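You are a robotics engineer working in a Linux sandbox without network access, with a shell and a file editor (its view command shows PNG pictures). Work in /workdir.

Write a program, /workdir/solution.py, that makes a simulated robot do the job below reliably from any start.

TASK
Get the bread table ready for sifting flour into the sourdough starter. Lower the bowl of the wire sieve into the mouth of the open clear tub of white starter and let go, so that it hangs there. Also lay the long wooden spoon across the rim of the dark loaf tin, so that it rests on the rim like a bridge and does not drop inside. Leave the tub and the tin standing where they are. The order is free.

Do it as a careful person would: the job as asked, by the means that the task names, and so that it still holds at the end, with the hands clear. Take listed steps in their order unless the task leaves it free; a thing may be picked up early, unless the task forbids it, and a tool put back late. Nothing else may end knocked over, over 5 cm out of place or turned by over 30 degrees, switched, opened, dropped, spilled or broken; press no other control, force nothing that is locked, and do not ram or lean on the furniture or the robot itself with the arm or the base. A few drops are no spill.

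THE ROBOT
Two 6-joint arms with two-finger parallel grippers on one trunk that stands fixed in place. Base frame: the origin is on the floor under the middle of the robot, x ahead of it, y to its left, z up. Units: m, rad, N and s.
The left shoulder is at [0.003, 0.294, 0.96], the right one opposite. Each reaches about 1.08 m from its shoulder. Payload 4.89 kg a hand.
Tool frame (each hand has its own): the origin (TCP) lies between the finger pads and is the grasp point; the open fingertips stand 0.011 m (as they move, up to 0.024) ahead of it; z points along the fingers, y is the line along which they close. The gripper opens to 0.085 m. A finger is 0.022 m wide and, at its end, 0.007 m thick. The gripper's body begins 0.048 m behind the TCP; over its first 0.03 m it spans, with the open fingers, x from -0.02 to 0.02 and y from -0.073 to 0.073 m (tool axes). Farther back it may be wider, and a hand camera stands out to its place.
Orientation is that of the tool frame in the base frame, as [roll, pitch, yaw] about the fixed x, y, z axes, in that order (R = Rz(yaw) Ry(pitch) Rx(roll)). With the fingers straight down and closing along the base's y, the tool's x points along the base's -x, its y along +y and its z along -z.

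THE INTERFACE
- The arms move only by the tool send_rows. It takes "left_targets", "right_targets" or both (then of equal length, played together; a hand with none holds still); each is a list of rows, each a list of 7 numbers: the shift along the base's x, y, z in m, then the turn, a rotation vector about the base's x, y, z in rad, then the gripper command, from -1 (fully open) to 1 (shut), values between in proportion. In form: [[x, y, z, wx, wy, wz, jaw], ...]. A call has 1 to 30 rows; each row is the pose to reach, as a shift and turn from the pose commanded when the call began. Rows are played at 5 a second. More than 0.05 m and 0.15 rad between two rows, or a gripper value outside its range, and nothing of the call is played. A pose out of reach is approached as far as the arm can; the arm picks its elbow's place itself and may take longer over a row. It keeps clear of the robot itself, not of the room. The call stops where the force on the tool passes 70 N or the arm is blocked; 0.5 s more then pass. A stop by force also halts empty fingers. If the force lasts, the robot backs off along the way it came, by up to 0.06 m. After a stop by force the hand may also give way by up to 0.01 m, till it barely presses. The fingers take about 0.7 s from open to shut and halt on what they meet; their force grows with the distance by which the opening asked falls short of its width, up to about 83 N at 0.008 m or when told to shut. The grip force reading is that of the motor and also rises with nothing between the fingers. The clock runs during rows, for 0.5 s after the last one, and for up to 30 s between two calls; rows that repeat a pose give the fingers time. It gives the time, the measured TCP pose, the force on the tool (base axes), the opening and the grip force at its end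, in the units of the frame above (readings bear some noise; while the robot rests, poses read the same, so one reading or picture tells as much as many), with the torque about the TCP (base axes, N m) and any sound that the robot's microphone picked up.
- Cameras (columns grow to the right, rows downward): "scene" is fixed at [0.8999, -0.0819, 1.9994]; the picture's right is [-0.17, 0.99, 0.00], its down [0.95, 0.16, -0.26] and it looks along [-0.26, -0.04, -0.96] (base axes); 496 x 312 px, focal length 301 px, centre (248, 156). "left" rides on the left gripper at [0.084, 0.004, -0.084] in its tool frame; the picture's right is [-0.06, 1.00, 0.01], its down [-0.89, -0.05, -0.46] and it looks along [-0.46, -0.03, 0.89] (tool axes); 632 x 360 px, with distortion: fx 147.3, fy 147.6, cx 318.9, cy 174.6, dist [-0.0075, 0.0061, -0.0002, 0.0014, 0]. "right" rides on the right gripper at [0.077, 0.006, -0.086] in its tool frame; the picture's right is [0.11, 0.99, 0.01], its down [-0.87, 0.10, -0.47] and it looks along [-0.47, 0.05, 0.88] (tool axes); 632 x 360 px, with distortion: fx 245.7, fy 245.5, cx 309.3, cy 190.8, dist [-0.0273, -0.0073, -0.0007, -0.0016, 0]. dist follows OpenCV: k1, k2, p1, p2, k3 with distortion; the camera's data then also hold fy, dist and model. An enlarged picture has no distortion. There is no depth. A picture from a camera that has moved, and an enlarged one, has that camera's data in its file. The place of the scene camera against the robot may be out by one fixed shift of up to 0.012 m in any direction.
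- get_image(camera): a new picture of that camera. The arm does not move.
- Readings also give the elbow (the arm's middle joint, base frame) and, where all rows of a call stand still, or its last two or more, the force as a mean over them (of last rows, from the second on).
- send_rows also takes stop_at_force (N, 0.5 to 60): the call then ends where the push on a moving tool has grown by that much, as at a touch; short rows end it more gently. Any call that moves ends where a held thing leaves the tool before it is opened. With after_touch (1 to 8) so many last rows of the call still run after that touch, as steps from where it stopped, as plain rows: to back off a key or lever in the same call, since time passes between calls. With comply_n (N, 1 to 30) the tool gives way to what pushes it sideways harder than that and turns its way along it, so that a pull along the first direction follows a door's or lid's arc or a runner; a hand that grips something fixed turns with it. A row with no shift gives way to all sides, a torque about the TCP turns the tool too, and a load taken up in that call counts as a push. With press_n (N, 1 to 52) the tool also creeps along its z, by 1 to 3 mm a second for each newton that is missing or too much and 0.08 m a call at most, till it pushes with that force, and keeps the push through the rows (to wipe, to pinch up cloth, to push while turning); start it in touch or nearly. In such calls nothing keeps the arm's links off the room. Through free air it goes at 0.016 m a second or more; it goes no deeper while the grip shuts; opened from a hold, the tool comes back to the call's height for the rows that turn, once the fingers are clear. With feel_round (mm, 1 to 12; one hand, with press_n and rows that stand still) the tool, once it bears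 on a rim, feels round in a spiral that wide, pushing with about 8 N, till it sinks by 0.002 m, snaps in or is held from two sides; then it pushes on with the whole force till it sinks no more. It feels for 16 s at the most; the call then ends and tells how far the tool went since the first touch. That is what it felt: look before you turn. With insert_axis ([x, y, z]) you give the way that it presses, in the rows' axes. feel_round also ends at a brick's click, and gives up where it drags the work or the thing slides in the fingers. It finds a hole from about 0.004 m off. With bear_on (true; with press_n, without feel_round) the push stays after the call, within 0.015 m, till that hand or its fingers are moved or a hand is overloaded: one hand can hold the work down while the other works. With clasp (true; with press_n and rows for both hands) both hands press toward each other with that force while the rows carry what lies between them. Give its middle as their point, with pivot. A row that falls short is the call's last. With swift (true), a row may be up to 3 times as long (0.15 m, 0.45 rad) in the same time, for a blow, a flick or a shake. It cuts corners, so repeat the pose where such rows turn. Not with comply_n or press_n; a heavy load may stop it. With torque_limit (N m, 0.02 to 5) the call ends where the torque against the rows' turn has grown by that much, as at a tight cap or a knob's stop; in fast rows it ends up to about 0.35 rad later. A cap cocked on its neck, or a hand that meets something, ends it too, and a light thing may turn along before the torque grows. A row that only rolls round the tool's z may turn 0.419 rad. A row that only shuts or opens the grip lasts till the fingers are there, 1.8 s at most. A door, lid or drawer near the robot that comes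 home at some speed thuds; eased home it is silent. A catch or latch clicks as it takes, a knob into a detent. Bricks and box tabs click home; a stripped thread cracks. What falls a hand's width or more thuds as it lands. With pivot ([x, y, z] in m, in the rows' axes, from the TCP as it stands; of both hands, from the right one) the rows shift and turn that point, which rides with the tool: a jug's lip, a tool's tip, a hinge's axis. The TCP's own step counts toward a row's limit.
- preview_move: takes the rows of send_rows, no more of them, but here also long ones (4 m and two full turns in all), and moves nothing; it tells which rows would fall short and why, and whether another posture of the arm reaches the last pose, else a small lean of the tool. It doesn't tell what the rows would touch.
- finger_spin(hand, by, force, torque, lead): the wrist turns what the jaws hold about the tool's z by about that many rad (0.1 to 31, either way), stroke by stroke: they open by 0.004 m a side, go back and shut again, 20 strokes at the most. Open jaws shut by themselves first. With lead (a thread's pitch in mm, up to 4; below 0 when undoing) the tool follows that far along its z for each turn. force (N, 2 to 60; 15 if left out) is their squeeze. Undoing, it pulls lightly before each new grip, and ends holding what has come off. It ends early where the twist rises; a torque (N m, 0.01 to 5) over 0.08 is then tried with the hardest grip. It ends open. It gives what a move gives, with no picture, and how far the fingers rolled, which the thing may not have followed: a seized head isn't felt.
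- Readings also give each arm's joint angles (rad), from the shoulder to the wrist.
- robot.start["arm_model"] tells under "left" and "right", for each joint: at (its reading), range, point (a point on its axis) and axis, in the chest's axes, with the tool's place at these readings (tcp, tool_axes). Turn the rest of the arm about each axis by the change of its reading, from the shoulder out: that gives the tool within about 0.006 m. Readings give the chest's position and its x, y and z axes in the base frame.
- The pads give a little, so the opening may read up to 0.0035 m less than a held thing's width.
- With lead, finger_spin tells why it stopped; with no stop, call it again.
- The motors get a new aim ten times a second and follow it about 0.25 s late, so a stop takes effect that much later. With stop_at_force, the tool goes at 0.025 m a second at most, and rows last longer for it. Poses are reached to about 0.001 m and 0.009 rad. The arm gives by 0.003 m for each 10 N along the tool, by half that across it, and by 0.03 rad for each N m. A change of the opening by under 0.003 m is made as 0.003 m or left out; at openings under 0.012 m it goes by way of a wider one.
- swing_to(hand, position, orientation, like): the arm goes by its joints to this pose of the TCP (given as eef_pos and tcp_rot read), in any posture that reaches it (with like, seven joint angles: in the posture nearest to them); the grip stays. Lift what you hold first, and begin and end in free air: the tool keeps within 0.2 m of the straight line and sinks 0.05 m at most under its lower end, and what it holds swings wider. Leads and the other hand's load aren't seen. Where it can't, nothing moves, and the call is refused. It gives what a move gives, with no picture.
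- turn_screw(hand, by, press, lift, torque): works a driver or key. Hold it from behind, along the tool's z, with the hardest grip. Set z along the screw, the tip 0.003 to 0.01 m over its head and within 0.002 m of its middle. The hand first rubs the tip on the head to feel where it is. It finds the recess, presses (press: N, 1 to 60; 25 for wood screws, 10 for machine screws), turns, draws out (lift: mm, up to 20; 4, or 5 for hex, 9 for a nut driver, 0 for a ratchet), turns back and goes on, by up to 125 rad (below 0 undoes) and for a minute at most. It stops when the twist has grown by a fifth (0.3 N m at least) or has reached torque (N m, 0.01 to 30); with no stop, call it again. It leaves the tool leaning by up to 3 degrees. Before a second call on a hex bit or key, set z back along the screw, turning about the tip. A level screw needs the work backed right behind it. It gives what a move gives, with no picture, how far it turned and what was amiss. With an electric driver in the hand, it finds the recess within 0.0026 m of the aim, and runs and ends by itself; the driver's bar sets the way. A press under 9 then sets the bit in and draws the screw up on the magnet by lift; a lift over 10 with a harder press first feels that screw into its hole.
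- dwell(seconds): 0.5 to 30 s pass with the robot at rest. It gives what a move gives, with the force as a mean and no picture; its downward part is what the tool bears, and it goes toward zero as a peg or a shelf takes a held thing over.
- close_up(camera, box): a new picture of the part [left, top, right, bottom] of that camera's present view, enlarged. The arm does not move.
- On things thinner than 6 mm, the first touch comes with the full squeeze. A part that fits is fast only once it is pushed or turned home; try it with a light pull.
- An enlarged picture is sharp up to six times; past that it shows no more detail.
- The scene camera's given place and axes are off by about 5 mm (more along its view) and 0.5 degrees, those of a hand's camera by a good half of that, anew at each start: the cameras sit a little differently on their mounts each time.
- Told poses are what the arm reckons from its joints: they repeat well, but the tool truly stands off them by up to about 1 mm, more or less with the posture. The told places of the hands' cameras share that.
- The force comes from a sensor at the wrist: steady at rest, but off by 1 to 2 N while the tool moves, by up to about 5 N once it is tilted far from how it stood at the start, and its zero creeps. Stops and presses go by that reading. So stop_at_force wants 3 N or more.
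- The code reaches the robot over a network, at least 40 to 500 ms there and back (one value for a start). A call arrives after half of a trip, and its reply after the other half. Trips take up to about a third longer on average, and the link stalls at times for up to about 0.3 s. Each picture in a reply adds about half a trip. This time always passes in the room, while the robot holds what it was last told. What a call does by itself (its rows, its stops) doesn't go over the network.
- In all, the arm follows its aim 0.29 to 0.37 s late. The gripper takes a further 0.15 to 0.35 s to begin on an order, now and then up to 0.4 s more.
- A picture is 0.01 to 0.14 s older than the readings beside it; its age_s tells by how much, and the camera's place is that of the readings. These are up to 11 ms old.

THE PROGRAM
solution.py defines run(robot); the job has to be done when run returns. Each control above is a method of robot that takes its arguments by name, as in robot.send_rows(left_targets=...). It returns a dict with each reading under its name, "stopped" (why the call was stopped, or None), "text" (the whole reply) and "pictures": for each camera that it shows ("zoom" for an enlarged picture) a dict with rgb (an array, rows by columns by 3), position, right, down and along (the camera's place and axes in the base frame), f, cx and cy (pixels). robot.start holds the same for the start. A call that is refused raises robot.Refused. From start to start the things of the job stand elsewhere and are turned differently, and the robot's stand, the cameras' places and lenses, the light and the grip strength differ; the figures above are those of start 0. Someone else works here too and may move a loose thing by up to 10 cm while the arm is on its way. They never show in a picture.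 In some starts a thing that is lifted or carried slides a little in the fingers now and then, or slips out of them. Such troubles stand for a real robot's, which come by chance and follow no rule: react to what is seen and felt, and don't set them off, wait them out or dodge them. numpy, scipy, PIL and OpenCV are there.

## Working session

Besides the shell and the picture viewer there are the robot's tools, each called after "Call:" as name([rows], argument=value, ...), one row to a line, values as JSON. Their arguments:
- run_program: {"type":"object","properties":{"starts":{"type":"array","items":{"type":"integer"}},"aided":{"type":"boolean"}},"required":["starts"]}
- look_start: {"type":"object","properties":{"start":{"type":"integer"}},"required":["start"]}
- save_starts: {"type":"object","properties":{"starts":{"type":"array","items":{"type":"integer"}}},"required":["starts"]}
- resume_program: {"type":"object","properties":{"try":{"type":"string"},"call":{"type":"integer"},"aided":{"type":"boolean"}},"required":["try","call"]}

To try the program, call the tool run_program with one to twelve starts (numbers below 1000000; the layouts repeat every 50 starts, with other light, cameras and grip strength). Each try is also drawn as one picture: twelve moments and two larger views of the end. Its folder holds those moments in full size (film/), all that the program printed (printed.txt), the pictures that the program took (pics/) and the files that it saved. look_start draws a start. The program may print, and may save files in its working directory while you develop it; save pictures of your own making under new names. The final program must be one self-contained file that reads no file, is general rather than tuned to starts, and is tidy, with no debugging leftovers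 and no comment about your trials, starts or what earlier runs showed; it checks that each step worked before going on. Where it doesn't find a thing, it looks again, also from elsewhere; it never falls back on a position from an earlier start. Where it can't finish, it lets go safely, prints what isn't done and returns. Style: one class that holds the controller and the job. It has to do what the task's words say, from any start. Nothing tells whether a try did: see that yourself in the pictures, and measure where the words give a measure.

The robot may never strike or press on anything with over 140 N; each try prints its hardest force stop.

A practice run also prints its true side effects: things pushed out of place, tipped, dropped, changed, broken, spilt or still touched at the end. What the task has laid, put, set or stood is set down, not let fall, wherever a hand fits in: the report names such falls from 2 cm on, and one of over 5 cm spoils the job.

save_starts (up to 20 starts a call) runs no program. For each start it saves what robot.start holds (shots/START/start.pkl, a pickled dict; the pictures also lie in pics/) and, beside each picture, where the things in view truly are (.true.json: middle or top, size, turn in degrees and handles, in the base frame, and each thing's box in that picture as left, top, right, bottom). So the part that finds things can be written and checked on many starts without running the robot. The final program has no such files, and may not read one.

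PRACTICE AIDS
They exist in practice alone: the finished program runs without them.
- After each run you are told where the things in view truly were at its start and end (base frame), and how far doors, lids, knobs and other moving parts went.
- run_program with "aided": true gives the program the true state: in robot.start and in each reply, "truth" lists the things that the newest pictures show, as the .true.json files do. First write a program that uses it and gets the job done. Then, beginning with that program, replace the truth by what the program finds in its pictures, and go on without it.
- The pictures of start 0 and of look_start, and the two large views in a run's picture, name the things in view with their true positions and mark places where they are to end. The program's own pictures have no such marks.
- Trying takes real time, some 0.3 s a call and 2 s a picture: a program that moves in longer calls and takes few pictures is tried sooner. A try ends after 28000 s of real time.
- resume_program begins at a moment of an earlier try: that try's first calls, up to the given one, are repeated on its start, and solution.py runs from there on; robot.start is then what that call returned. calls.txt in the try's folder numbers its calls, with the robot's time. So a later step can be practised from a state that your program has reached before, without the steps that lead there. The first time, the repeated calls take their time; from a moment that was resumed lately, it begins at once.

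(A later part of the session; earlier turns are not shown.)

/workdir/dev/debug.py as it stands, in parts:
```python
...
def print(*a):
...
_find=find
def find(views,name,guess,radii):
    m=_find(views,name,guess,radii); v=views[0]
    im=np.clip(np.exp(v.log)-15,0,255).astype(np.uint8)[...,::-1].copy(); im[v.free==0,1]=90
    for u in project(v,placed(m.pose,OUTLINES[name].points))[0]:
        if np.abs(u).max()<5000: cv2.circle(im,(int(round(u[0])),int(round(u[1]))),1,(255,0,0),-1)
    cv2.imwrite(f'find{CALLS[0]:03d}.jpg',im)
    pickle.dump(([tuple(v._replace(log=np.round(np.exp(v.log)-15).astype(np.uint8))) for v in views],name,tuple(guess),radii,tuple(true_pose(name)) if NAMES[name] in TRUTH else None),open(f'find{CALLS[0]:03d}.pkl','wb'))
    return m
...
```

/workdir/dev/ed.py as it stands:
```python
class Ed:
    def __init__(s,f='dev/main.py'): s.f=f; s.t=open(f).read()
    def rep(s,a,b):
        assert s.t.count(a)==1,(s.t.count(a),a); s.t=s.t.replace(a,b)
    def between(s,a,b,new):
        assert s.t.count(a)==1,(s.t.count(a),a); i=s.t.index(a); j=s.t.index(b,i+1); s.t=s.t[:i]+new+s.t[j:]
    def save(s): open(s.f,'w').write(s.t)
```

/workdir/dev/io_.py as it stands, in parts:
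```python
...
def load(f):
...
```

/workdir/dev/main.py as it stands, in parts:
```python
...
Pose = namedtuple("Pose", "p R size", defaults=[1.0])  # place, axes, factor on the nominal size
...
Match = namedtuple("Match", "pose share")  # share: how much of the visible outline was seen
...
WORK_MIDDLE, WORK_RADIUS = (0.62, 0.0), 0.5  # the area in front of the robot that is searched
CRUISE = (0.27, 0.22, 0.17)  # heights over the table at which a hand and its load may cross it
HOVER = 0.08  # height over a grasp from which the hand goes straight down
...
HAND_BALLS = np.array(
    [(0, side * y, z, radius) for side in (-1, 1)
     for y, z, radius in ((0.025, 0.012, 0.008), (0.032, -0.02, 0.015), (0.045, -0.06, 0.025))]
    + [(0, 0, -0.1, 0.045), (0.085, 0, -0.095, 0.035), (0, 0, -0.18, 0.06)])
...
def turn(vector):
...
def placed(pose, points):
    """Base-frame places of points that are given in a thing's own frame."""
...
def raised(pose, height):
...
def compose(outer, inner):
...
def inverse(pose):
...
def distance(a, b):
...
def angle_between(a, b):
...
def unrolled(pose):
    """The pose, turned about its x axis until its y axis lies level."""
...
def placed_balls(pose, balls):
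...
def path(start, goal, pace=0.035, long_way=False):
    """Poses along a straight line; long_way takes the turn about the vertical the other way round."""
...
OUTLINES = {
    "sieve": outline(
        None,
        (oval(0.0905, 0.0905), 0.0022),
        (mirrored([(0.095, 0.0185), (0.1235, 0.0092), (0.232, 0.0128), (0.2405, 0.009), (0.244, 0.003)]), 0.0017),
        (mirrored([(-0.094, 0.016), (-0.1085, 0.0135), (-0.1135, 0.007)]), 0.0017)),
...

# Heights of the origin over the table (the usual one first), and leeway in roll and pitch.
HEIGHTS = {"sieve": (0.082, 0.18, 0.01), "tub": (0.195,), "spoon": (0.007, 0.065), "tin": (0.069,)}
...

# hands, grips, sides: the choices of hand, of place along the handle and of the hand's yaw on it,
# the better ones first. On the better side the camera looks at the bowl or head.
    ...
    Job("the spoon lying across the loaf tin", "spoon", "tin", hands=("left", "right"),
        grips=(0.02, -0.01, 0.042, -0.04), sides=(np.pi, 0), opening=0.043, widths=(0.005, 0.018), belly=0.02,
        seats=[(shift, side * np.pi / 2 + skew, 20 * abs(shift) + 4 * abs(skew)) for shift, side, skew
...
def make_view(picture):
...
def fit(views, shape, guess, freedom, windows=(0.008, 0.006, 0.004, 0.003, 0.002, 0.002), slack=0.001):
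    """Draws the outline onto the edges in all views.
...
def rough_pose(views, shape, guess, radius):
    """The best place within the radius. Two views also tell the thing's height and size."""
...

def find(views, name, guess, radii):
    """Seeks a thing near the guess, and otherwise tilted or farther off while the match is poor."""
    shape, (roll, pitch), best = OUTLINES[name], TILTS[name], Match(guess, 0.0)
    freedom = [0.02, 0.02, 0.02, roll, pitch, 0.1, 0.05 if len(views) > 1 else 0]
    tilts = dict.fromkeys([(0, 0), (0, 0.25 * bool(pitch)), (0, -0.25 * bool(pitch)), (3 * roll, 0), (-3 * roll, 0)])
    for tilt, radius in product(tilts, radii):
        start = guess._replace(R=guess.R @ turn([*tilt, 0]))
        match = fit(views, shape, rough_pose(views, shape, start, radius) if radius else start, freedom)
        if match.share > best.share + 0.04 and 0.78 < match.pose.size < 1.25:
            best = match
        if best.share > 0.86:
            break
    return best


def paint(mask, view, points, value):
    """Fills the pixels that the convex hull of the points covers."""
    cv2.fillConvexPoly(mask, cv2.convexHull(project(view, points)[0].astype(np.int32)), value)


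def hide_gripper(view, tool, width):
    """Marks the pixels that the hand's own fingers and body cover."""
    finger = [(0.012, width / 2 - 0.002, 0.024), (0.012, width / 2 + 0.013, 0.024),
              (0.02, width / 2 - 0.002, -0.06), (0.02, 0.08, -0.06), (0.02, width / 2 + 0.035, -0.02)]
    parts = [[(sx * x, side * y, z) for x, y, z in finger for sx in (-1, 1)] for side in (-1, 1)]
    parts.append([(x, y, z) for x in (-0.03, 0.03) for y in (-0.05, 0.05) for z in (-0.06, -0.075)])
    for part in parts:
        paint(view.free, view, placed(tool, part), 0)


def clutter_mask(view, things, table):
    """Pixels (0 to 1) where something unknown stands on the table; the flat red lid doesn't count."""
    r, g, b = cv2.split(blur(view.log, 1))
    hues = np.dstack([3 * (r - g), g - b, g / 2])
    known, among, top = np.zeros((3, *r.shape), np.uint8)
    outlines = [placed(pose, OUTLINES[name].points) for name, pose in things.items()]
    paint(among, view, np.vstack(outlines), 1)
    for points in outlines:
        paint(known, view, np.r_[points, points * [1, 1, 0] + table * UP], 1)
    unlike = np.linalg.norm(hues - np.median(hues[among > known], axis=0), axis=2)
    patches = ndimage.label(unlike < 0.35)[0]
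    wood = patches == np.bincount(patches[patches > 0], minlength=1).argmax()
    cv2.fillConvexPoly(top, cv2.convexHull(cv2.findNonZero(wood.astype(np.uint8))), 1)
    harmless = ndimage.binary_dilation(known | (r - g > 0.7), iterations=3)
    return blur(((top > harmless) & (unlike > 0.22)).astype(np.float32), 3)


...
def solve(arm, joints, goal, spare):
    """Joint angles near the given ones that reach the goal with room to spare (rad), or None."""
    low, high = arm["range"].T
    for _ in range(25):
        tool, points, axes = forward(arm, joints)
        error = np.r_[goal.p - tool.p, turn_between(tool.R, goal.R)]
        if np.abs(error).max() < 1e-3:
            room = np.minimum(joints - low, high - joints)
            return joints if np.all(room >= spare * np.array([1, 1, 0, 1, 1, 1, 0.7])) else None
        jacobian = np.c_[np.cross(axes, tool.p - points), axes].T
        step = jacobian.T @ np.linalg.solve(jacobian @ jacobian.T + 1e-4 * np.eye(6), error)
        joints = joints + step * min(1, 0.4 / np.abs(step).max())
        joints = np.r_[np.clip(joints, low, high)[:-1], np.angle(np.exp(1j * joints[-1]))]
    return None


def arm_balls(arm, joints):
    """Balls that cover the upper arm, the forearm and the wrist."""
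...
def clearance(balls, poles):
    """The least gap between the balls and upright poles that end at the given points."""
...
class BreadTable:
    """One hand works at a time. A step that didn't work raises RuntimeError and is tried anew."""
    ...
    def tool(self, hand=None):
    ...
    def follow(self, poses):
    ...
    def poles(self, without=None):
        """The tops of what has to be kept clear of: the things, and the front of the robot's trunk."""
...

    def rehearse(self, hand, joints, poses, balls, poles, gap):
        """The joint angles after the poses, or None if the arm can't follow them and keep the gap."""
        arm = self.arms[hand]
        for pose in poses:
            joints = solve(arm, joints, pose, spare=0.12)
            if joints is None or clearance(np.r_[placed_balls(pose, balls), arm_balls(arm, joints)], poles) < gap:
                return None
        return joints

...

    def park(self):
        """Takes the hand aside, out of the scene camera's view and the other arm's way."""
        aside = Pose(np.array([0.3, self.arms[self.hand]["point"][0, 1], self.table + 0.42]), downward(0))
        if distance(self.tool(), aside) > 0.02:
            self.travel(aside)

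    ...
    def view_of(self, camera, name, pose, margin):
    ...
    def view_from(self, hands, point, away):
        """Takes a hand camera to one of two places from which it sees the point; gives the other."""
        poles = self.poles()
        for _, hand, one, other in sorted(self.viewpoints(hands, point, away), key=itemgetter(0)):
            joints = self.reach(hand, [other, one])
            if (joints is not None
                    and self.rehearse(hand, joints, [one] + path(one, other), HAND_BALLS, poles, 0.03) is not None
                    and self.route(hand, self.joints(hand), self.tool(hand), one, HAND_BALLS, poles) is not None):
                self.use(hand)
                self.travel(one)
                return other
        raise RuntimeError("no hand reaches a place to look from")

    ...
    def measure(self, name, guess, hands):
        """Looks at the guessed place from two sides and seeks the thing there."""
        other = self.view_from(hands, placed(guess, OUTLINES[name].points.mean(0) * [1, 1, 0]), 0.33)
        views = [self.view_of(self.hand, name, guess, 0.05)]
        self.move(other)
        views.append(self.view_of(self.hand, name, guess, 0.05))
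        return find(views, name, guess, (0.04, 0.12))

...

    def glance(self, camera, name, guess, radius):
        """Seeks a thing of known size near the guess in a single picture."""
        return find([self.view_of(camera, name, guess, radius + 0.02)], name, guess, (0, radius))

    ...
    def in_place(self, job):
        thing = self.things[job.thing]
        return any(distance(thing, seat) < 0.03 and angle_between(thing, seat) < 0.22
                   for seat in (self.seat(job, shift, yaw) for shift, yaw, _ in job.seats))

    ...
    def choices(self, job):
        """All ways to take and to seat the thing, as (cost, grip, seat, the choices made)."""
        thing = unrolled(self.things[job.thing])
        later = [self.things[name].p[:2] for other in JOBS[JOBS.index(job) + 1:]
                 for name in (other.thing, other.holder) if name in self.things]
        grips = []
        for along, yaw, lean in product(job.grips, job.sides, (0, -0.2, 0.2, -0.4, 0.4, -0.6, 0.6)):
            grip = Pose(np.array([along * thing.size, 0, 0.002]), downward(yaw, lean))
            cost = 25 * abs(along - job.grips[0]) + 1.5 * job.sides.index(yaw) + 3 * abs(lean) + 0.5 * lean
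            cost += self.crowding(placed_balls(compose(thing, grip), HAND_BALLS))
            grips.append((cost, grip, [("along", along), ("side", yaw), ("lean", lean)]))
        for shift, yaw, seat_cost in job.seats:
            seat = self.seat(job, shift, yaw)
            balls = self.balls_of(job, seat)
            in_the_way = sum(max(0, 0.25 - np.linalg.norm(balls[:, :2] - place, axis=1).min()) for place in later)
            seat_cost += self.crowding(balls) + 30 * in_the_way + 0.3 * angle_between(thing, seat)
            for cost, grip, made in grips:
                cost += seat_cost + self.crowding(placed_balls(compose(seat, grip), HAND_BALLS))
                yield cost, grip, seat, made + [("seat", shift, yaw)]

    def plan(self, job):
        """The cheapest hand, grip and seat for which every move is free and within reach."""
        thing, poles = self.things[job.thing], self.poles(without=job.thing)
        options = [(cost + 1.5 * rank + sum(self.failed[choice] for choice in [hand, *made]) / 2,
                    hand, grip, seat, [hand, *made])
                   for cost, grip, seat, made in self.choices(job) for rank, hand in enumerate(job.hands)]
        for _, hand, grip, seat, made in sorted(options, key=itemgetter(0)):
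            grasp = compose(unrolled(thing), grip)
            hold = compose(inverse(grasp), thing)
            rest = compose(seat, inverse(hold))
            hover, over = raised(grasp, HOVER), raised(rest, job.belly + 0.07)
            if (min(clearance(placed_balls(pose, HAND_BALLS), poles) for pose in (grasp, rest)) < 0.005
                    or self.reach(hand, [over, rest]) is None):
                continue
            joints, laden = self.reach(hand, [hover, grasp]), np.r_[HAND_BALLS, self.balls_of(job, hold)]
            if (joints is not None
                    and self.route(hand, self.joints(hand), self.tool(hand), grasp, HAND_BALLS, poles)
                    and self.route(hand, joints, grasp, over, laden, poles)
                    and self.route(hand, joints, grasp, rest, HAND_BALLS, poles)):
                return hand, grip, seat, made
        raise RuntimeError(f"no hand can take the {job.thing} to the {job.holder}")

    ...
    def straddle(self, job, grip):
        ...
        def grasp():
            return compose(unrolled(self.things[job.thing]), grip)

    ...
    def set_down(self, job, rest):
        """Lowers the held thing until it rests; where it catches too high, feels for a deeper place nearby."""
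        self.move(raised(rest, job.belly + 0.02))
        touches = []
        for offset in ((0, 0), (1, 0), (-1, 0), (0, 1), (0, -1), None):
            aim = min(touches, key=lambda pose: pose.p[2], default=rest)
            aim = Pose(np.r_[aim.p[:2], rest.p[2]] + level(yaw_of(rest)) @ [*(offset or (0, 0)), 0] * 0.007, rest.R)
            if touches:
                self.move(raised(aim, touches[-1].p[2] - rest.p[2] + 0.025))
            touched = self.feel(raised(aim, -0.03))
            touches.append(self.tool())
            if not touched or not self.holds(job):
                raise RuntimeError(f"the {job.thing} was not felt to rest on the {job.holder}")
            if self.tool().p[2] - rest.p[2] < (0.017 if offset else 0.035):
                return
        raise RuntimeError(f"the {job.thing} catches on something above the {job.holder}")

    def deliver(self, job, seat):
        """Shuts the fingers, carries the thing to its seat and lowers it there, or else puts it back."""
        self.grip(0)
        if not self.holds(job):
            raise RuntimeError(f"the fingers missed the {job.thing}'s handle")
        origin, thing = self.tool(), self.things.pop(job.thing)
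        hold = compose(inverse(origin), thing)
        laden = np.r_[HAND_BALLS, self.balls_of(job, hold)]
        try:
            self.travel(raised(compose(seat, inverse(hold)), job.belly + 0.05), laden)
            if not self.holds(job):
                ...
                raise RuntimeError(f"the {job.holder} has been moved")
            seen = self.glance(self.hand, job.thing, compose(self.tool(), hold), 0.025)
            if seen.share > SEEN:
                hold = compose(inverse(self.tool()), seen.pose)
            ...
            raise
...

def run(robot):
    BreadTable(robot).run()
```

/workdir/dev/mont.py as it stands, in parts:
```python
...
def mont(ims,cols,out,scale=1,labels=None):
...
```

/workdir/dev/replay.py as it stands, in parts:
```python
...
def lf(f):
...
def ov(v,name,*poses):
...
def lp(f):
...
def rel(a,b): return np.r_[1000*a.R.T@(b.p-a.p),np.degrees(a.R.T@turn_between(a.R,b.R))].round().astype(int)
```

View /workdir/dev/m1.png

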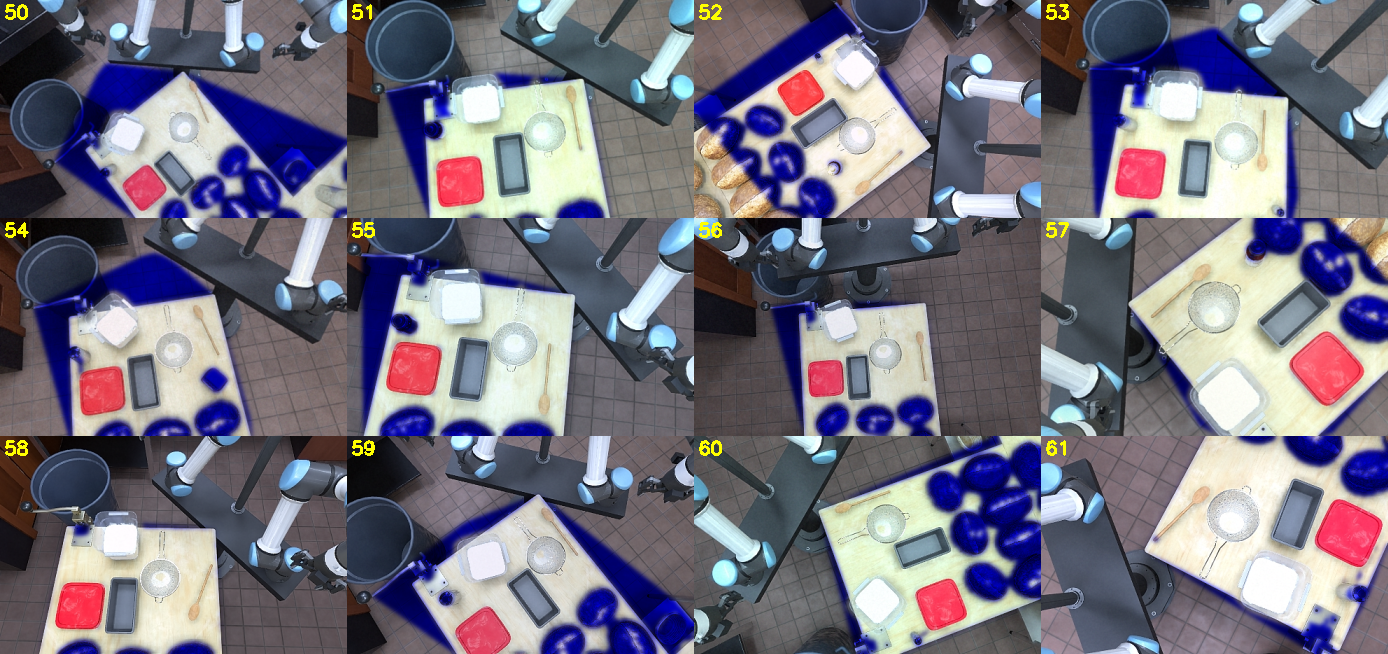

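```bash
cd /workdir && python3 - <<'E'
import sys; sys.path.insert(0,'dev')
from ed import Ed
e=Ed()
e.between('def find(','def paint(','''def find(views, name, guess, radii, pinch=None):
    """Seeks a thing near the guess, and otherwise tilted or farther off while the match is poor.

    A held thing can only slide through and tip about the fingers, at pinch along its x axis.
    """
    origin = np.array([pinch or 0, 0, 0])
    shape = OUTLINES[name]._replace(points=OUTLINES[name].points - origin)
    guess = guess._replace(p=placed(guess, origin))
    leeway = 0.15 if len(TILTS[name]) > 1 else 0
    freedom = [0.02, 0.02, 0.02 if pinch is None else 0.001, leeway, leeway, 0.1, 0.05 if len(views) > 1 else 0]
    best = Match(guess, 0.0)
    for tilt, radius in product(TILTS[name], radii):
        start = guess._replace(R=guess.R @ turn([*tilt, 0]))
        match = fit(views, shape, rough_pose(views, shape, start, radius) if radius else start, freedom)
        if match.share > best.share + 0.04 and 0.78 < match.pose.size < 1.25:
            best = match
        if best.share > 0.86:
            break
    pose = best.pose._replace(p=placed(best.pose, -origin))
    return Match(unrolled(pose) if name == "spoon" else pose, best.share)  # its handle is round


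''')
e.between('# Heights of the origin','# hands, grips','''# How each thing may lie, the usual way first: its origin's height over the table, its roll and pitch.
HEIGHTS = {"sieve": (0.082, 0.18, 0.01), "tub": (0.195,), "spoon": (0.007, 0.065), "tin": (0.069,)}
TILTS = {"sieve": ((0, 0), (0, 0.3), (0, -0.3), (0.3, 0), (-0.3, 0)), "tub": ((0, 0),),
         "spoon": ((0, 0), (0, 0.25), (0, -0.25)), "tin": ((0, 0),)}

''')
e.rep('''    finger = [(0.012, width / 2 - 0.002, 0.024), (0.012, width / 2 + 0.013, 0.024),
              (0.02, width / 2 - 0.002, -0.06), (0.02, 0.08, -0.06), (0.02, width / 2 + 0.035, -0.02)]''','''    finger = [(0.012, width / 2 - 0.007, 0.024), (0.012, width / 2 + 0.013, 0.024),
              (0.02, width / 2 - 0.007, -0.06), (0.02, 0.08, -0.06), (0.02, width / 2 + 0.035, -0.02)]''')
e.rep('patches = ndimage.label(unlike < 0.35)[0]','patches = ndimage.label(ndimage.binary_erosion((unlike < 0.35) > known, iterations=3))[0]')
e.rep('CRUISE = (0.27, 0.22, 0.17) ','CRUISE = (0.27, 0.21, 0.155) ')
e.rep('belly=0.02,','belly=0.007,')
e.between('    def rehearse(','    def park(','''    def rehearse(self, hand, joints, poses, balls, poles, gap, spare=0.1):
        """The joint angles after the poses, or None if the arm can't follow them and keep the gap."""
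        arm = self.arms[hand]
        for pose in poses:
            joints = solve(arm, joints, pose, spare)
            if joints is None or clearance(np.r_[placed_balls(pose, balls), arm_balls(arm, joints)], poles) < gap:
                return None
        return joints

    def route(self, hand, joints, start, goal, balls, poles, ahead=False):
        """The legs of a free way up, across and down to the goal, or None.

        A way that is planned ahead needs more room, since its ends will still be corrected.
        """
        heights, room, spare = (np.add(CRUISE, 0.02), 0.008, 0.22) if ahead else (CRUISE + (0.11,), 0, 0.1)
        for height, turning, long_way in product(heights, ("along", "before", "after"), (False, True)):
            up, over = (raised(end, max(0, self.table + height - min(placed_balls(end, balls) @ [0, 0, 1, -1])))
                        for end in (start, goal))
            corner = {"along": up, "before": Pose(up.p, goal.R), "after": Pose(over.p, start.R)}[turning]
            stops, legs, posture = (start, up, corner, over, goal), [], joints
            for a, b, gap in zip(stops, stops[1:], (-np.inf, 0.02, 0.02, -0.003)):
                if posture is not None and (distance(a, b) > 1e-4 or angle_between(a, b) > 1e-3):
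                    legs.append(path(a, b, long_way=long_way))
                    posture = self.rehearse(hand, posture, legs[-1], balls, poles, gap + room, spare)
            if posture is not None:
                return legs
        return None

    def travel(self, goal, balls=HAND_BALLS):
        legs = self.route(self.hand, self.joints(self.hand), self.tool(), goal, balls, self.poles())
        if legs is None:
            raise RuntimeError(f"the {self.hand} hand finds no free way")
        for leg in legs:
            self.follow(leg)

''')
e.rep('self.tool(hand), one, HAND_BALLS, poles) is not None','self.tool(hand), one, HAND_BALLS, poles, True) is not None')
e.rep('grasp, HAND_BALLS, poles)\n','grasp, HAND_BALLS, poles, ahead=True)\n')
e.rep('grasp, over, laden, poles)','grasp, over, laden, poles, ahead=True)')
e.rep('grasp, rest, HAND_BALLS, poles)','grasp, rest, HAND_BALLS, poles, ahead=True)')
e.rep('thing = unrolled(self.things[job.thing])','thing = self.things[job.thing]')
e.rep('''            grasp = compose(unrolled(thing), grip)
            hold = compose(inverse(grasp), thing)
            rest = compose(seat, inverse(hold))
''','''            grasp, rest = compose(thing, grip), compose(seat, grip)
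            hold = compose(inverse(grasp), thing)
''')
e.rep('compose(unrolled(self.things[job.thing]), grip)','compose(self.things[job.thing], grip)')
e.rep('raised(rest, job.belly + 0.02)','raised(rest, job.belly + 0.03)')
e.rep('job.belly + 0.05), laden)','job.belly + 0.055), laden)')
e.rep('''    def glance(self, camera, name, guess, radius):
        """Seeks a thing of known size near the guess in a single picture."""
        return find([self.view_of(camera, name, guess, radius + 0.02)], name, guess, (0, radius))''','''    def glance(self, camera, name, guess, radius, pinch=None):
        """Seeks a thing of known size near the guess in a single picture."""
        return find([self.view_of(camera, name, guess, radius + 0.02)], name, guess, (0, radius), pinch)''')
e.rep('''            seen = self.glance(self.hand, job.thing, compose(self.tool(), hold), 0.025)
''','''            seen = self.glance(self.hand, job.thing, compose(self.tool(), hold), 0.025, inverse(hold).p[0] / hold.size)
''')
e.rep('''return find(views, name, guess, (0.04, 0.12))''','''return find(views, name, guess, (0, 0.04, 0.12) if name in self.measured else (0.04, 0.12))''')
e.save()
e=Ed('dev/debug.py')
e.rep('def find(views,name,guess,radii):\n    m=_find(views,name,guess,radii)','def find(views,name,guess,radii,pinch=None):\n    m=_find(views,name,guess,radii,pinch); radii=(radii,pinch)')
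e.rep("def run(robot):","""_route=BreadTable.route
def route(self,hand,joints,start,goal,balls,poles,ahead=False):
    r=_route(self,hand,joints,start,goal,balls,poles,ahead)
    if not ahead and r:
        top=max(min(placed_balls(l[-1],balls)@[0,0,1,-1]) for l in [[start]]+r)-self.table
        if top<.2 or len(balls)>20: print(f'[{CALLS[0]}] route',hand,len(balls),[len(l) for l in r],f'top {top:.3f}')
    return r
BreadTable.route=route
def run(robot):""")
e.save()
E
cat dev/main.py dev/debug.py > solution.py && python3 -c "import solution" && export OMP_NUM_THREADS=1 && python3 - <<'E'
import sys,time; sys.path.insert(0,'dev')
from replay import *
ims=[]
for f in sorted(glob.glob('runs/012*/plan*.pkl')):
    b,job=lp(f); t=time.time()
    if job.thing=='sieve':
        from io_ import load
        pf=sorted(glob.glob(f[:-11]+'pics/0*_scene.png'))[-1]; C=clutter_mask(make_view(load(pf)),b.things,b.table); im=cv2.imread(pf); im[...,1:]=im[...,1:]*(1-C[...,None]); ims.append(im)
    b.clutter=C
    try: print(f[9:-4],' '.join(str(x) if isinstance(x,str) else x[0]+str(np.round(x[1:],3)) for x in b.plan(job)[-1]),round(time.time()-t))
    except RuntimeError as e: print(f,e)
mont(ims,4,'dev/m1.png',.6,list(range(50,62)))
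E
```

```text
start50/plan017 right along[0.147] side[0] lean[0.4] seat[0.    3.142] 1
start50/plan052 left along[0.02] side[3.142] lean[0.4] seat[ 0.    -1.571] 1
start51/plan017 right along[0.147] side[0] lean[-0.4] seat[0.    4.712] 0
start51/plan054 left along[0.02] side[3.142] lean[0.2] seat[ 0.    -1.571] 1
start52/plan017 right along[0.147] side[0] lean[0] seat[0.    3.142] 0
start52/plan054 left along[0.02] side[3.142] lean[0.2] seat[ 0.    -1.571] 1
start53/plan017 right along[0.147] side[0] lean[0] seat[0.    1.571] 0
start53/plan052 left along[0.02] side[3.142] lean[0.2] seat[ 0.    -1.571] 1
start54/plan017 right along[0.147] side[0] lean[0] seat[0.    4.712] 0
start54/plan049 left along[0.02] side[3.142] lean[-0.2] seat[0.    1.571] 1
start55/plan017 right along[0.147] side[3.142] lean[0] seat[0.    1.571] 0
start55/plan051 left along[0.02] side[3.142] lean[0] seat[ 0.    -1.571] 0
start55/plan074 left along[0.02] side[3.142] lean[0] seat[ 0.    -1.571] 0
start56/plan017 right along[0.147] side[0] lean[0] seat[0.    4.712] 0
start56/plan054 left along[0.02] side[3.142] lean[0.4] seat[0.    1.571] 2
start57/plan017 right along[0.147] side[3.142] lean[0] seat[0.    1.571] 0
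start57/plan052 left along[0.02] side[3.142] lean[0.2] seat[ 0.    -1.571] 1
start58/plan017 right along[0.147] side[0] lean[0] seat[0.    1.571] 0
start58/plan058 left along[0.02] side[3.142] lean[-0.2] seat[0.    1.571] 1
start58/plan081 left along[0.042] side[3.142] lean[0] seat[ 0.    -1.571] 1
start58/plan105 left along[0.02] side[3.142] lean[0.2] seat[ 0.    -1.571] 1
start59/plan017 right along[0.147] side[3.142] lean[0] seat[0.    1.571] 0
start59/plan051 left along[0.02] side[3.142] lean[0] seat[ 0.    -1.571] 0
start60/plan017 right along[0.147] side[3.142] lean[0] seat[0. 0.] 0
start60/plan051 left along[0.02] side[3.142] lean[0] seat[ 0.    -1.571] 0
start61/plan017 right along[0.147] side[3.142] lean[0] seat[0.    4.712] 0
start61/plan054 left along[0.02] side[3.142] lean[-0.6] seat[0.    1.571] 1
```

View /workdir/dev/m1.png

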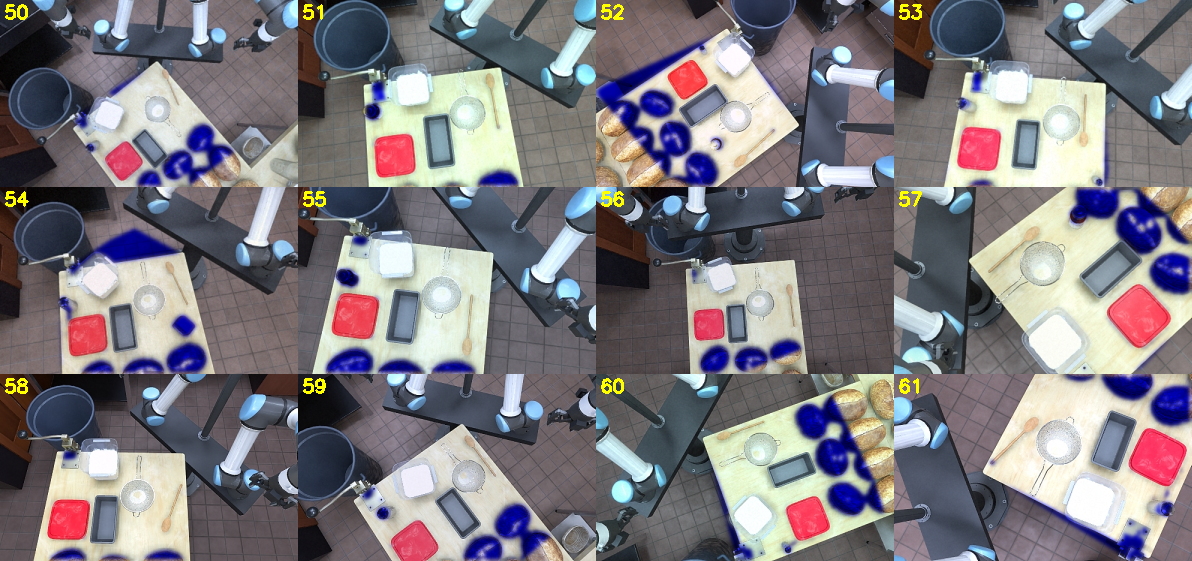

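```bash
cd /workdir && export OMP_NUM_THREADS=1 && python3 - <<'E'
import sys,time; sys.path.insert(0,'dev')
from replay import *
ims=[]
for f in sorted(glob.glob('runs/012*/find*.pkl')):
    V,n,g,r,T=lf(f)
    if r==(0,.025):
        m=find(V,n,g,r,.147 if n=='sieve' else .02); print(f[14:-4],n,round(m.share,2),rel(g,m.pose),end=' | ' if n=='sieve' else '\n')
        if n=='sieve' and f[14:16] in '55 57 59 60 61 52': ims.append(ov(V[0],n,m.pose))
mont(ims,3,'dev/m1.png',.7)
E
```

```text
50/find030 sieve 0.98 [-1  2 -1 -2  0  0] | 50/find067 spoon 0.99 [-1 -1  0  0  1  1]
51/find031 sieve 0.97 [0 1 0 0 0 0] | 51/find069 spoon 0.76 [-2  5  1  0  2  0]
52/find031 sieve 0.99 [ 1  1 -2 -1 -1 -1] | 52/find069 spoon 1.0 [ 0 -5  0  0  0  0]
53/find031 sieve 0.92 [-1  1  0 -1  0  0] | 53/find067 spoon 0.94 [0 0 0 0 0 0]
54/find030 sieve 0.98 [ 0  1  0 -1  0 -1] | 54/find064 spoon 0.86 [0 3 0 0 0 0]
55/find031 sieve 0.96 [ 0 -2  1  0  0  1] | 55/find089 spoon 0.89 [-1 -1  0  0  0  0]
56/find030 sieve 0.95 [0 0 0 0 0 0] | 56/find069 spoon 1.0 [-2  0 -1  0 -3  0]
57/find031 sieve 0.94 [-1  2 -2  0 -1  0] | 57/find067 spoon 0.86 [0 0 0 0 0 0]
58/find033 sieve 0.94 [ 0 -4  1  2  0  0] | 58/find120 spoon 1.0 [-1 -1  0  0  0  0]
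59/find031 sieve 1.0 [ 0 -1  1  0  0  1] | 59/find066 spoon 0.66 [-1  0  0  0  1  0]
60/find031 sieve 1.0 [-1 -3 -1  1  0  0] | 60/find066 spoon 0.92 [ 0 -2  0  0  0  0]
61/find031 sieve 0.96 [1 4 5 1 2 0] | 61/find070 spoon 1.0 [ 0 -2  0  0  0  0]
```

View /workdir/dev/m1.png

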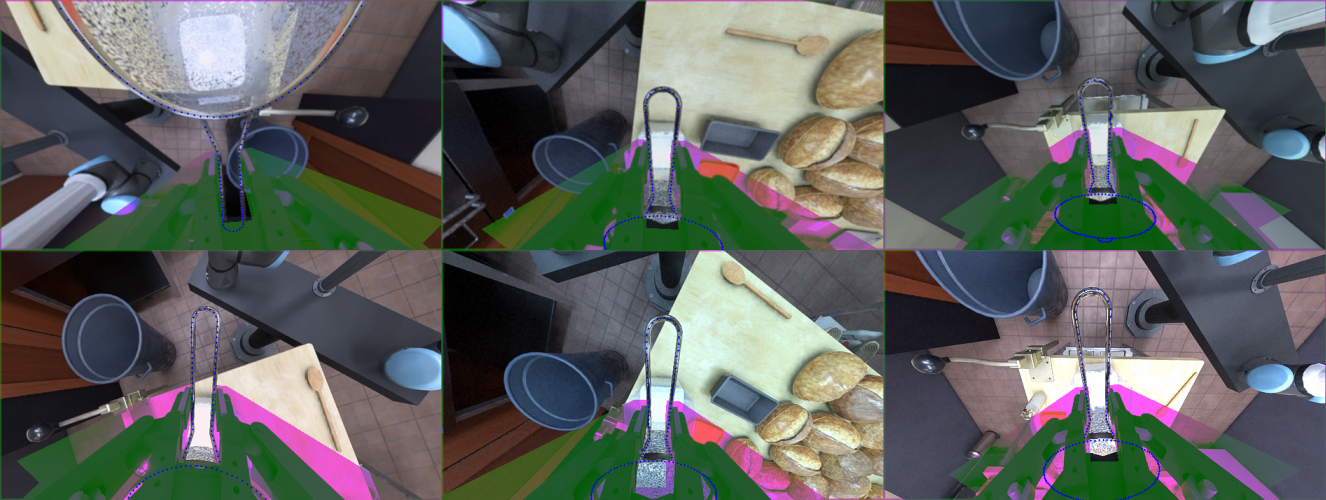

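```bash
cd /workdir && sed -i 's/np.array(\[1, 1, 0, 1, 1, 1, 0.7\])/np.array([1, 1, 0, 1, 1, 1, 0.4])/' dev/main.py && cat dev/main.py dev/debug.py > solution.py
```

```text
(no output)
```

Call:
run_program(starts=[62,63,64,65,66,67,68,69,70,71,72,73], aided=true)

```text
start 62: the program ran to its end; ended at 121 s after 79 calls; force stops 0; side effects: none; picture: runs/013_start62/film.png
truly, at the start (base frame, m): sieve middle [0.591, 0.006, 0.85], turned -133.0 degrees; starter tub middle [0.677, -0.238, 0.898], turned 135.0 degrees; wooden spoon middle [0.481, 0.144, 0.813], turned 55.0 degrees; loaf tin middle [0.818, 0.026, 0.84], turned -133.0 degrees
truly, at the end (base frame, m): sieve middle [0.636, -0.286, 0.967], turned -134.0 degrees; starter tub middle [0.677, -0.238, 0.898], turned 135.0 degrees; wooden spoon middle [0.838, 0.051, 0.882], turned 136.0 degrees; loaf tin middle [0.818, 0.026, 0.84], turned -133.0 degrees
truly, parts that move: can opener crank turns from 0 (shut) to 360 (open) degrees: 0 at the start, 0 to 0 on the way, 0 at the end; can opener post slides from 0 (shut) to 189 (open) mm: -0 at the start, -0 to -0 on the way, -0 at the end
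Done: the sieve hanging in the starter tub. | Done: the spoon lying across the loaf tin. | END calls 79 clock 120.4 cpu 8 |

start 63: the program ran to its end; ended at 149 s after 98 calls; force stops 0; side effects: none; picture: runs/013_start63/film.png
truly, at the start (base frame, m): sieve middle [0.61, -0.085, 0.847], turned -137.0 degrees; starter tub middle [0.697, -0.285, 0.894], turned 54.0 degrees; wooden spoon middle [0.416, 0.019, 0.812], turned 34.0 degrees; loaf tin middle [0.833, -0.081, 0.837], turned -137.0 degrees
truly, at the end (base frame, m): sieve middle [0.748, -0.318, 0.962], turned -36.0 degrees; starter tub middle [0.697, -0.285, 0.894], turned 54.0 degrees; wooden spoon middle [0.828, -0.076, 0.877], turned 132.0 degrees; loaf tin middle [0.833, -0.081, 0.837], turned -137.0 degrees
truly, parts that move: can opener crank turns from 0 (shut) to 360 (open) degrees: 0 at the start, 0 to 0 on the way, 0 at the end; can opener post slides from 0 (shut) to 185 (open) mm: -0 at the start, -0 to -0 on the way, -0 at the end
Done: the sieve hanging in the starter tub. | Done: the spoon lying across the loaf tin. | END calls 98 clock 148.7 cpu 10 |

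start 64: the program ran to its end; ended at 147 s after 84 calls; force stops 0; side effects: none; picture: runs/013_start64/film.png
truly, at the start (base frame, m): sieve middle [0.618, -0.114, 0.843], turned -140.0 degrees; starter tub middle [0.662, -0.362, 0.89], turned -48.0 degrees; wooden spoon middle [0.411, 0.031, 0.808], turned 36.0 degrees; loaf tin middle [0.839, -0.12, 0.834], turned -140.0 degrees; sugar pourer middle [0.674, 0.145, 0.859], turned 87.0 degrees
truly, at the end (base frame, m): sieve middle [0.623, -0.316, 0.958], turned 131.0 degrees; starter tub middle [0.662, -0.362, 0.89], turned -48.0 degrees; wooden spoon middle [0.843, -0.126, 0.875], turned -50.0 degrees; loaf tin middle [0.839, -0.12, 0.834], turned -140.0 degrees
truly, parts that move: can opener crank turns from 0 (shut) to 360 (open) degrees: 0 at the start, 0 to 0 on the way, 0 at the end; can opener post slides from 0 (shut) to 184 (open) mm: -0 at the start, -0 to -0 on the way, -0 at the end
Done: the sieve hanging in the starter tub. | Done: the spoon lying across the loaf tin. | END calls 84 clock 146.5 cpu 9 |

start 65: the program ran to its end; ended at 152 s after 83 calls; force stops 0; side effects: none; picture: runs/013_start65/film.png
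truly, at the start (base frame, m): sieve middle [0.507, -0.044, 0.974], turned -141.0 degrees; starter tub middle [0.647, -0.348, 1.028], turned -34.0 degrees; wooden spoon middle [0.476, 0.153, 0.933], turned 27.0 degrees; loaf tin middle [0.764, -0.054, 0.959], turned -141.0 degrees
truly, at the end (base frame, m): sieve middle [0.586, -0.311, 1.107], turned 146.0 degrees; starter tub middle [0.647, -0.348, 1.028], turned -34.0 degrees; wooden spoon middle [0.761, -0.048, 1.001], turned 130.0 degrees; loaf tin middle [0.764, -0.054, 0.959], turned -141.0 degrees
truly, parts that move: can opener crank turns from 0 (shut) to 360 (open) degrees: 0 at the start, 0 to 0 on the way, 0 at the end; can opener post slides from 0 (shut) to 213 (open) mm: -0 at the start, -0 to -0 on the way, -0 at the end
Done: the sieve hanging in the starter tub. | Done: the spoon lying across the loaf tin. | END calls 83 clock 150.6 cpu 9 |

start 66: the program ran to its end; ended at 132 s after 78 calls; force stops 0; side effects: none; picture: runs/013_start66/film.png
truly, at the start (base frame, m): sieve middle [0.457, -0.028, 0.829], turned -144.0 degrees; starter tub middle [0.61, -0.337, 0.876], turned -143.0 degrees; wooden spoon middle [0.479, 0.151, 0.794], turned 37.0 degrees; loaf tin middle [0.768, -0.036, 0.82], turned 47.0 degrees
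truly, at the end (base frame, m): sieve middle [0.562, -0.377, 0.944], turned -143.0 degrees; starter tub middle [0.61, -0.337, 0.876], turned -143.0 degrees; wooden spoon middle [0.769, -0.035, 0.86], turned 137.0 degrees; loaf tin middle [0.768, -0.036, 0.82], turned 47.0 degrees
truly, parts that move: can opener crank turns from 0 (shut) to 360 (open) degrees: 0 at the start, 0 to 0 on the way, 0 at the end; can opener post slides from 0 (shut) to 185 (open) mm: -0 at the start, -0 to -0 on the way, -0 at the end
Done: the sieve hanging in the starter tub. | Done: the spoon lying across the loaf tin. | END calls 78 clock 130.9 cpu 9 |

start 67: the program ran to its end; ended at 177 s after 114 calls; force stops 0; side effects: none; picture: runs/013_start67/film.png
truly, at the start (base frame, m): sieve middle [0.558, 0.033, 0.947], turned -131.0 degrees; starter tub middle [0.758, -0.256, 1.0], turned -128.0 degrees; wooden spoon middle [0.439, 0.15, 0.907], turned -131.0 degrees; loaf tin middle [0.806, 0.065, 0.934], turned -131.0 degrees
truly, at the end (base frame, m): sieve middle [0.716, -0.31, 1.076], turned -128.0 degrees; starter tub middle [0.758, -0.256, 1.0], turned -128.0 degrees; wooden spoon middle [0.803, 0.067, 0.976], turned 139.0 degrees; loaf tin middle [0.806, 0.065, 0.934], turned -131.0 degrees
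truly, parts that move: can opener crank turns from 0 (shut) to 360 (open) degrees: 0 at the start, 0 to 0 on the way, 0 at the end; can opener post slides from 0 (shut) to 208 (open) mm: -0 at the start, -0 to -0 on the way, -0 at the end
Done: the sieve hanging in the starter tub. | Done: the spoon lying across the loaf tin. | END calls 114 clock 176.3 cpu 10 |

start 68: the program ran to its end; ended at 146 s after 80 calls; force stops 0; side effects: none; picture: runs/013_start68/film.png
truly, at the start (base frame, m): sieve middle [0.603, 0.004, 0.872], turned -134.0 degrees; starter tub middle [0.709, -0.258, 0.92], turned 30.0 degrees; wooden spoon middle [0.478, 0.08, 0.835], turned -124.0 degrees; loaf tin middle [0.834, 0.02, 0.862], turned -134.0 degrees
truly, at the end (base frame, m): sieve middle [0.654, -0.29, 0.991], turned -151.0 degrees; starter tub middle [0.709, -0.258, 0.92], turned 30.0 degrees; wooden spoon middle [0.832, 0.019, 0.905], turned 135.0 degrees; loaf tin middle [0.834, 0.02, 0.862], turned -134.0 degrees
truly, parts that move: can opener crank turns from 0 (shut) to 360 (open) degrees: 0 at the start, 0 to 0 on the way, 0 at the end; can opener post slides from 0 (shut) to 192 (open) mm: -0 at the start, -0 to -0 on the way, -0 at the end
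Done: the sieve hanging in the starter tub. | Done: the spoon lying across the loaf tin. | END calls 80 clock 144.9 cpu 18 |

start 69: the program ran to its end; ended at 153 s after 79 calls; force stops 0; side effects: none; picture: runs/013_start69/film.png
truly, at the start (base frame, m): sieve middle [0.537, -0.057, 0.886], turned -141.0 degrees; starter tub middle [0.666, -0.374, 0.936], turned -84.0 degrees; wooden spoon middle [0.427, 0.037, 0.849], turned -149.0 degrees; loaf tin middle [0.77, -0.07, 0.876], turned -141.0 degrees
truly, at the end (base frame, m): sieve middle [0.603, -0.384, 1.007], turned -174.0 degrees; starter tub middle [0.666, -0.374, 0.936], turned -84.0 degrees; wooden spoon middle [0.771, -0.065, 0.917], turned 128.0 degrees; loaf tin middle [0.77, -0.07, 0.876], turned -141.0 degrees
truly, parts that move: can opener crank turns from 0 (shut) to 360 (open) degrees: 0 at the start, 0 to 0 on the way, 0 at the end; can opener post slides from 0 (shut) to 194 (open) mm: -0 at the start, -0 to -0 on the way, -0 at the end
Done: the sieve hanging in the starter tub. | Done: the spoon lying across the loaf tin. | END calls 79 clock 151.4 cpu 8 |

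start 70: the program ran to its end; ended at 128 s after 80 calls; force stops 0; side effects: none; picture: runs/013_start70/film.png
truly, at the start (base frame, m): sieve middle [0.548, 0.067, 0.873], turned -134.0 degrees; starter tub middle [0.647, -0.219, 0.921], turned -78.0 degrees; wooden spoon middle [0.439, 0.215, 0.835], turned 60.0 degrees; loaf tin middle [0.776, 0.085, 0.86], turned -134.0 degrees; lid middle [0.612, 0.305, 0.916], turned 144.0 degrees; honey jar middle [0.612, 0.305, 0.874], turned 144.0 degrees
truly, at the end (base frame, m): sieve middle [0.71, -0.204, 0.991], turned 11.0 degrees; starter tub middle [0.647, -0.219, 0.921], turned -78.0 degrees; wooden spoon middle [0.777, 0.087, 0.897], turned 136.0 degrees; loaf tin middle [0.777, 0.085, 0.86], turned -134.0 degrees
truly, parts that move: can opener crank turns from 0 (shut) to 360 (open) degrees: 0 at the start, 0 to 0 on the way, 0 at the end; can opener post slides from 0 (shut) to 190 (open) mm: -0 at the start, -0 to -0 on the way, -0 at the end
Done: the sieve hanging in the starter tub. | Done: the spoon lying across the loaf tin. | END calls 80 clock 127.5 cpu 7 |

start 71: the program ran to its end; ended at 140 s after 82 calls; force stops 0; side effects: none; picture: runs/013_start71/film.png
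truly, at the start (base frame, m): sieve middle [0.584, 0.016, 0.964], turned -129.0 degrees; starter tub middle [0.741, -0.249, 1.018], turned -159.0 degrees; wooden spoon middle [0.492, 0.207, 0.923], turned 49.0 degrees; loaf tin middle [0.838, 0.058, 0.952], turned -129.0 degrees
truly, at the end (base frame, m): sieve middle [0.677, -0.275, 1.097], turned -159.0 degrees; starter tub middle [0.741, -0.249, 1.018], turned -159.0 degrees; wooden spoon middle [0.827, 0.059, 0.996], turned 141.0 degrees; loaf tin middle [0.838, 0.058, 0.952], turned -129.0 degrees
truly, parts that move: can opener crank turns from 0 (shut) to 360 (open) degrees: 0 at the start, 0 to 0 on the way, 0 at the end; can opener post slides from 0 (shut) to 213 (open) mm: -0 at the start, -0 to -0 on the way, -0 at the end
Done: the sieve hanging in the starter tub. | Done: the spoon lying across the loaf tin. | END calls 82 clock 139.6 cpu 21 |

start 72: the program ran to its end; ended at 644 s after 403 calls; force stops 0; side effects: none; picture: runs/013_start72/film.png
truly, at the start (base frame, m): sieve middle [0.556, -0.088, 0.862], turned -141.0 degrees; starter tub middle [0.62, -0.352, 0.91], turned -56.0 degrees; wooden spoon middle [0.447, 0.08, 0.826], turned -146.0 degrees; loaf tin middle [0.785, -0.099, 0.853], turned -141.0 degrees
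truly, at the end (base frame, m): sieve middle [0.585, -0.3, 0.981], turned 124.0 degrees; starter tub middle [0.62, -0.352, 0.91], turned -56.0 degrees; wooden spoon middle [0.447, 0.08, 0.826], turned -146.0 degrees; loaf tin middle [0.785, -0.099, 0.853], turned -141.0 degrees
truly, parts that move: can opener crank turns from 0 (shut) to 360 (open) degrees: 0 at the start, 0 to 0 on the way, 0 at the end; can opener post slides from 0 (shut) to 190 (open) mm: -0 at the start, -0 to -0 on the way, -0 at the end
Setback: the tin is nowhere to be seen | Setback: the tin is nowhere to be seen | Setback: the tin is nowhere to be seen | Setback: the tin is nowhere to be seen | Setback: the tin is nowhere to be seen | Setback: the tin is nowhere to be seen | Setback: the tin is nowhere to be seen | Done: the sieve hanging in the starter tub. | NOT done: the spoon lying across the loaf tin. | END calls 403 clock 643.3 cpu 40 |

start 73: the program ran to its end; ended at 143 s after 80 calls; force stops 0; side effects: none; picture: runs/013_start73/film.png
truly, at the start (base frame, m): sieve middle [0.556, -0.045, 0.863], turned 42.0 degrees; starter tub middle [0.709, -0.211, 0.91], turned -130.0 degrees; wooden spoon middle [0.466, 0.071, 0.826], turned 49.0 degrees; loaf tin middle [0.753, 0.116, 0.85], turned -39.0 degrees
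truly, at the end (base frame, m): sieve middle [0.758, -0.247, 0.98], turned -40.0 degrees; starter tub middle [0.709, -0.211, 0.91], turned -130.0 degrees; wooden spoon middle [0.708, 0.149, 0.886], turned -130.0 degrees; loaf tin middle [0.754, 0.115, 0.85], turned -39.0 degrees
truly, parts that move: can opener crank turns from 0 (shut) to 360 (open) degrees: 0 at the start, 0 to 0 on the way, 0 at the end; can opener post slides from 0 (shut) to 188 (open) mm: -0 at the start, -0 to -0 on the way, -0 at the end
Done: the sieve hanging in the starter tub. | Done: the spoon lying across the loaf tin. | END calls 80 clock 142.2 cpu 7 |
```

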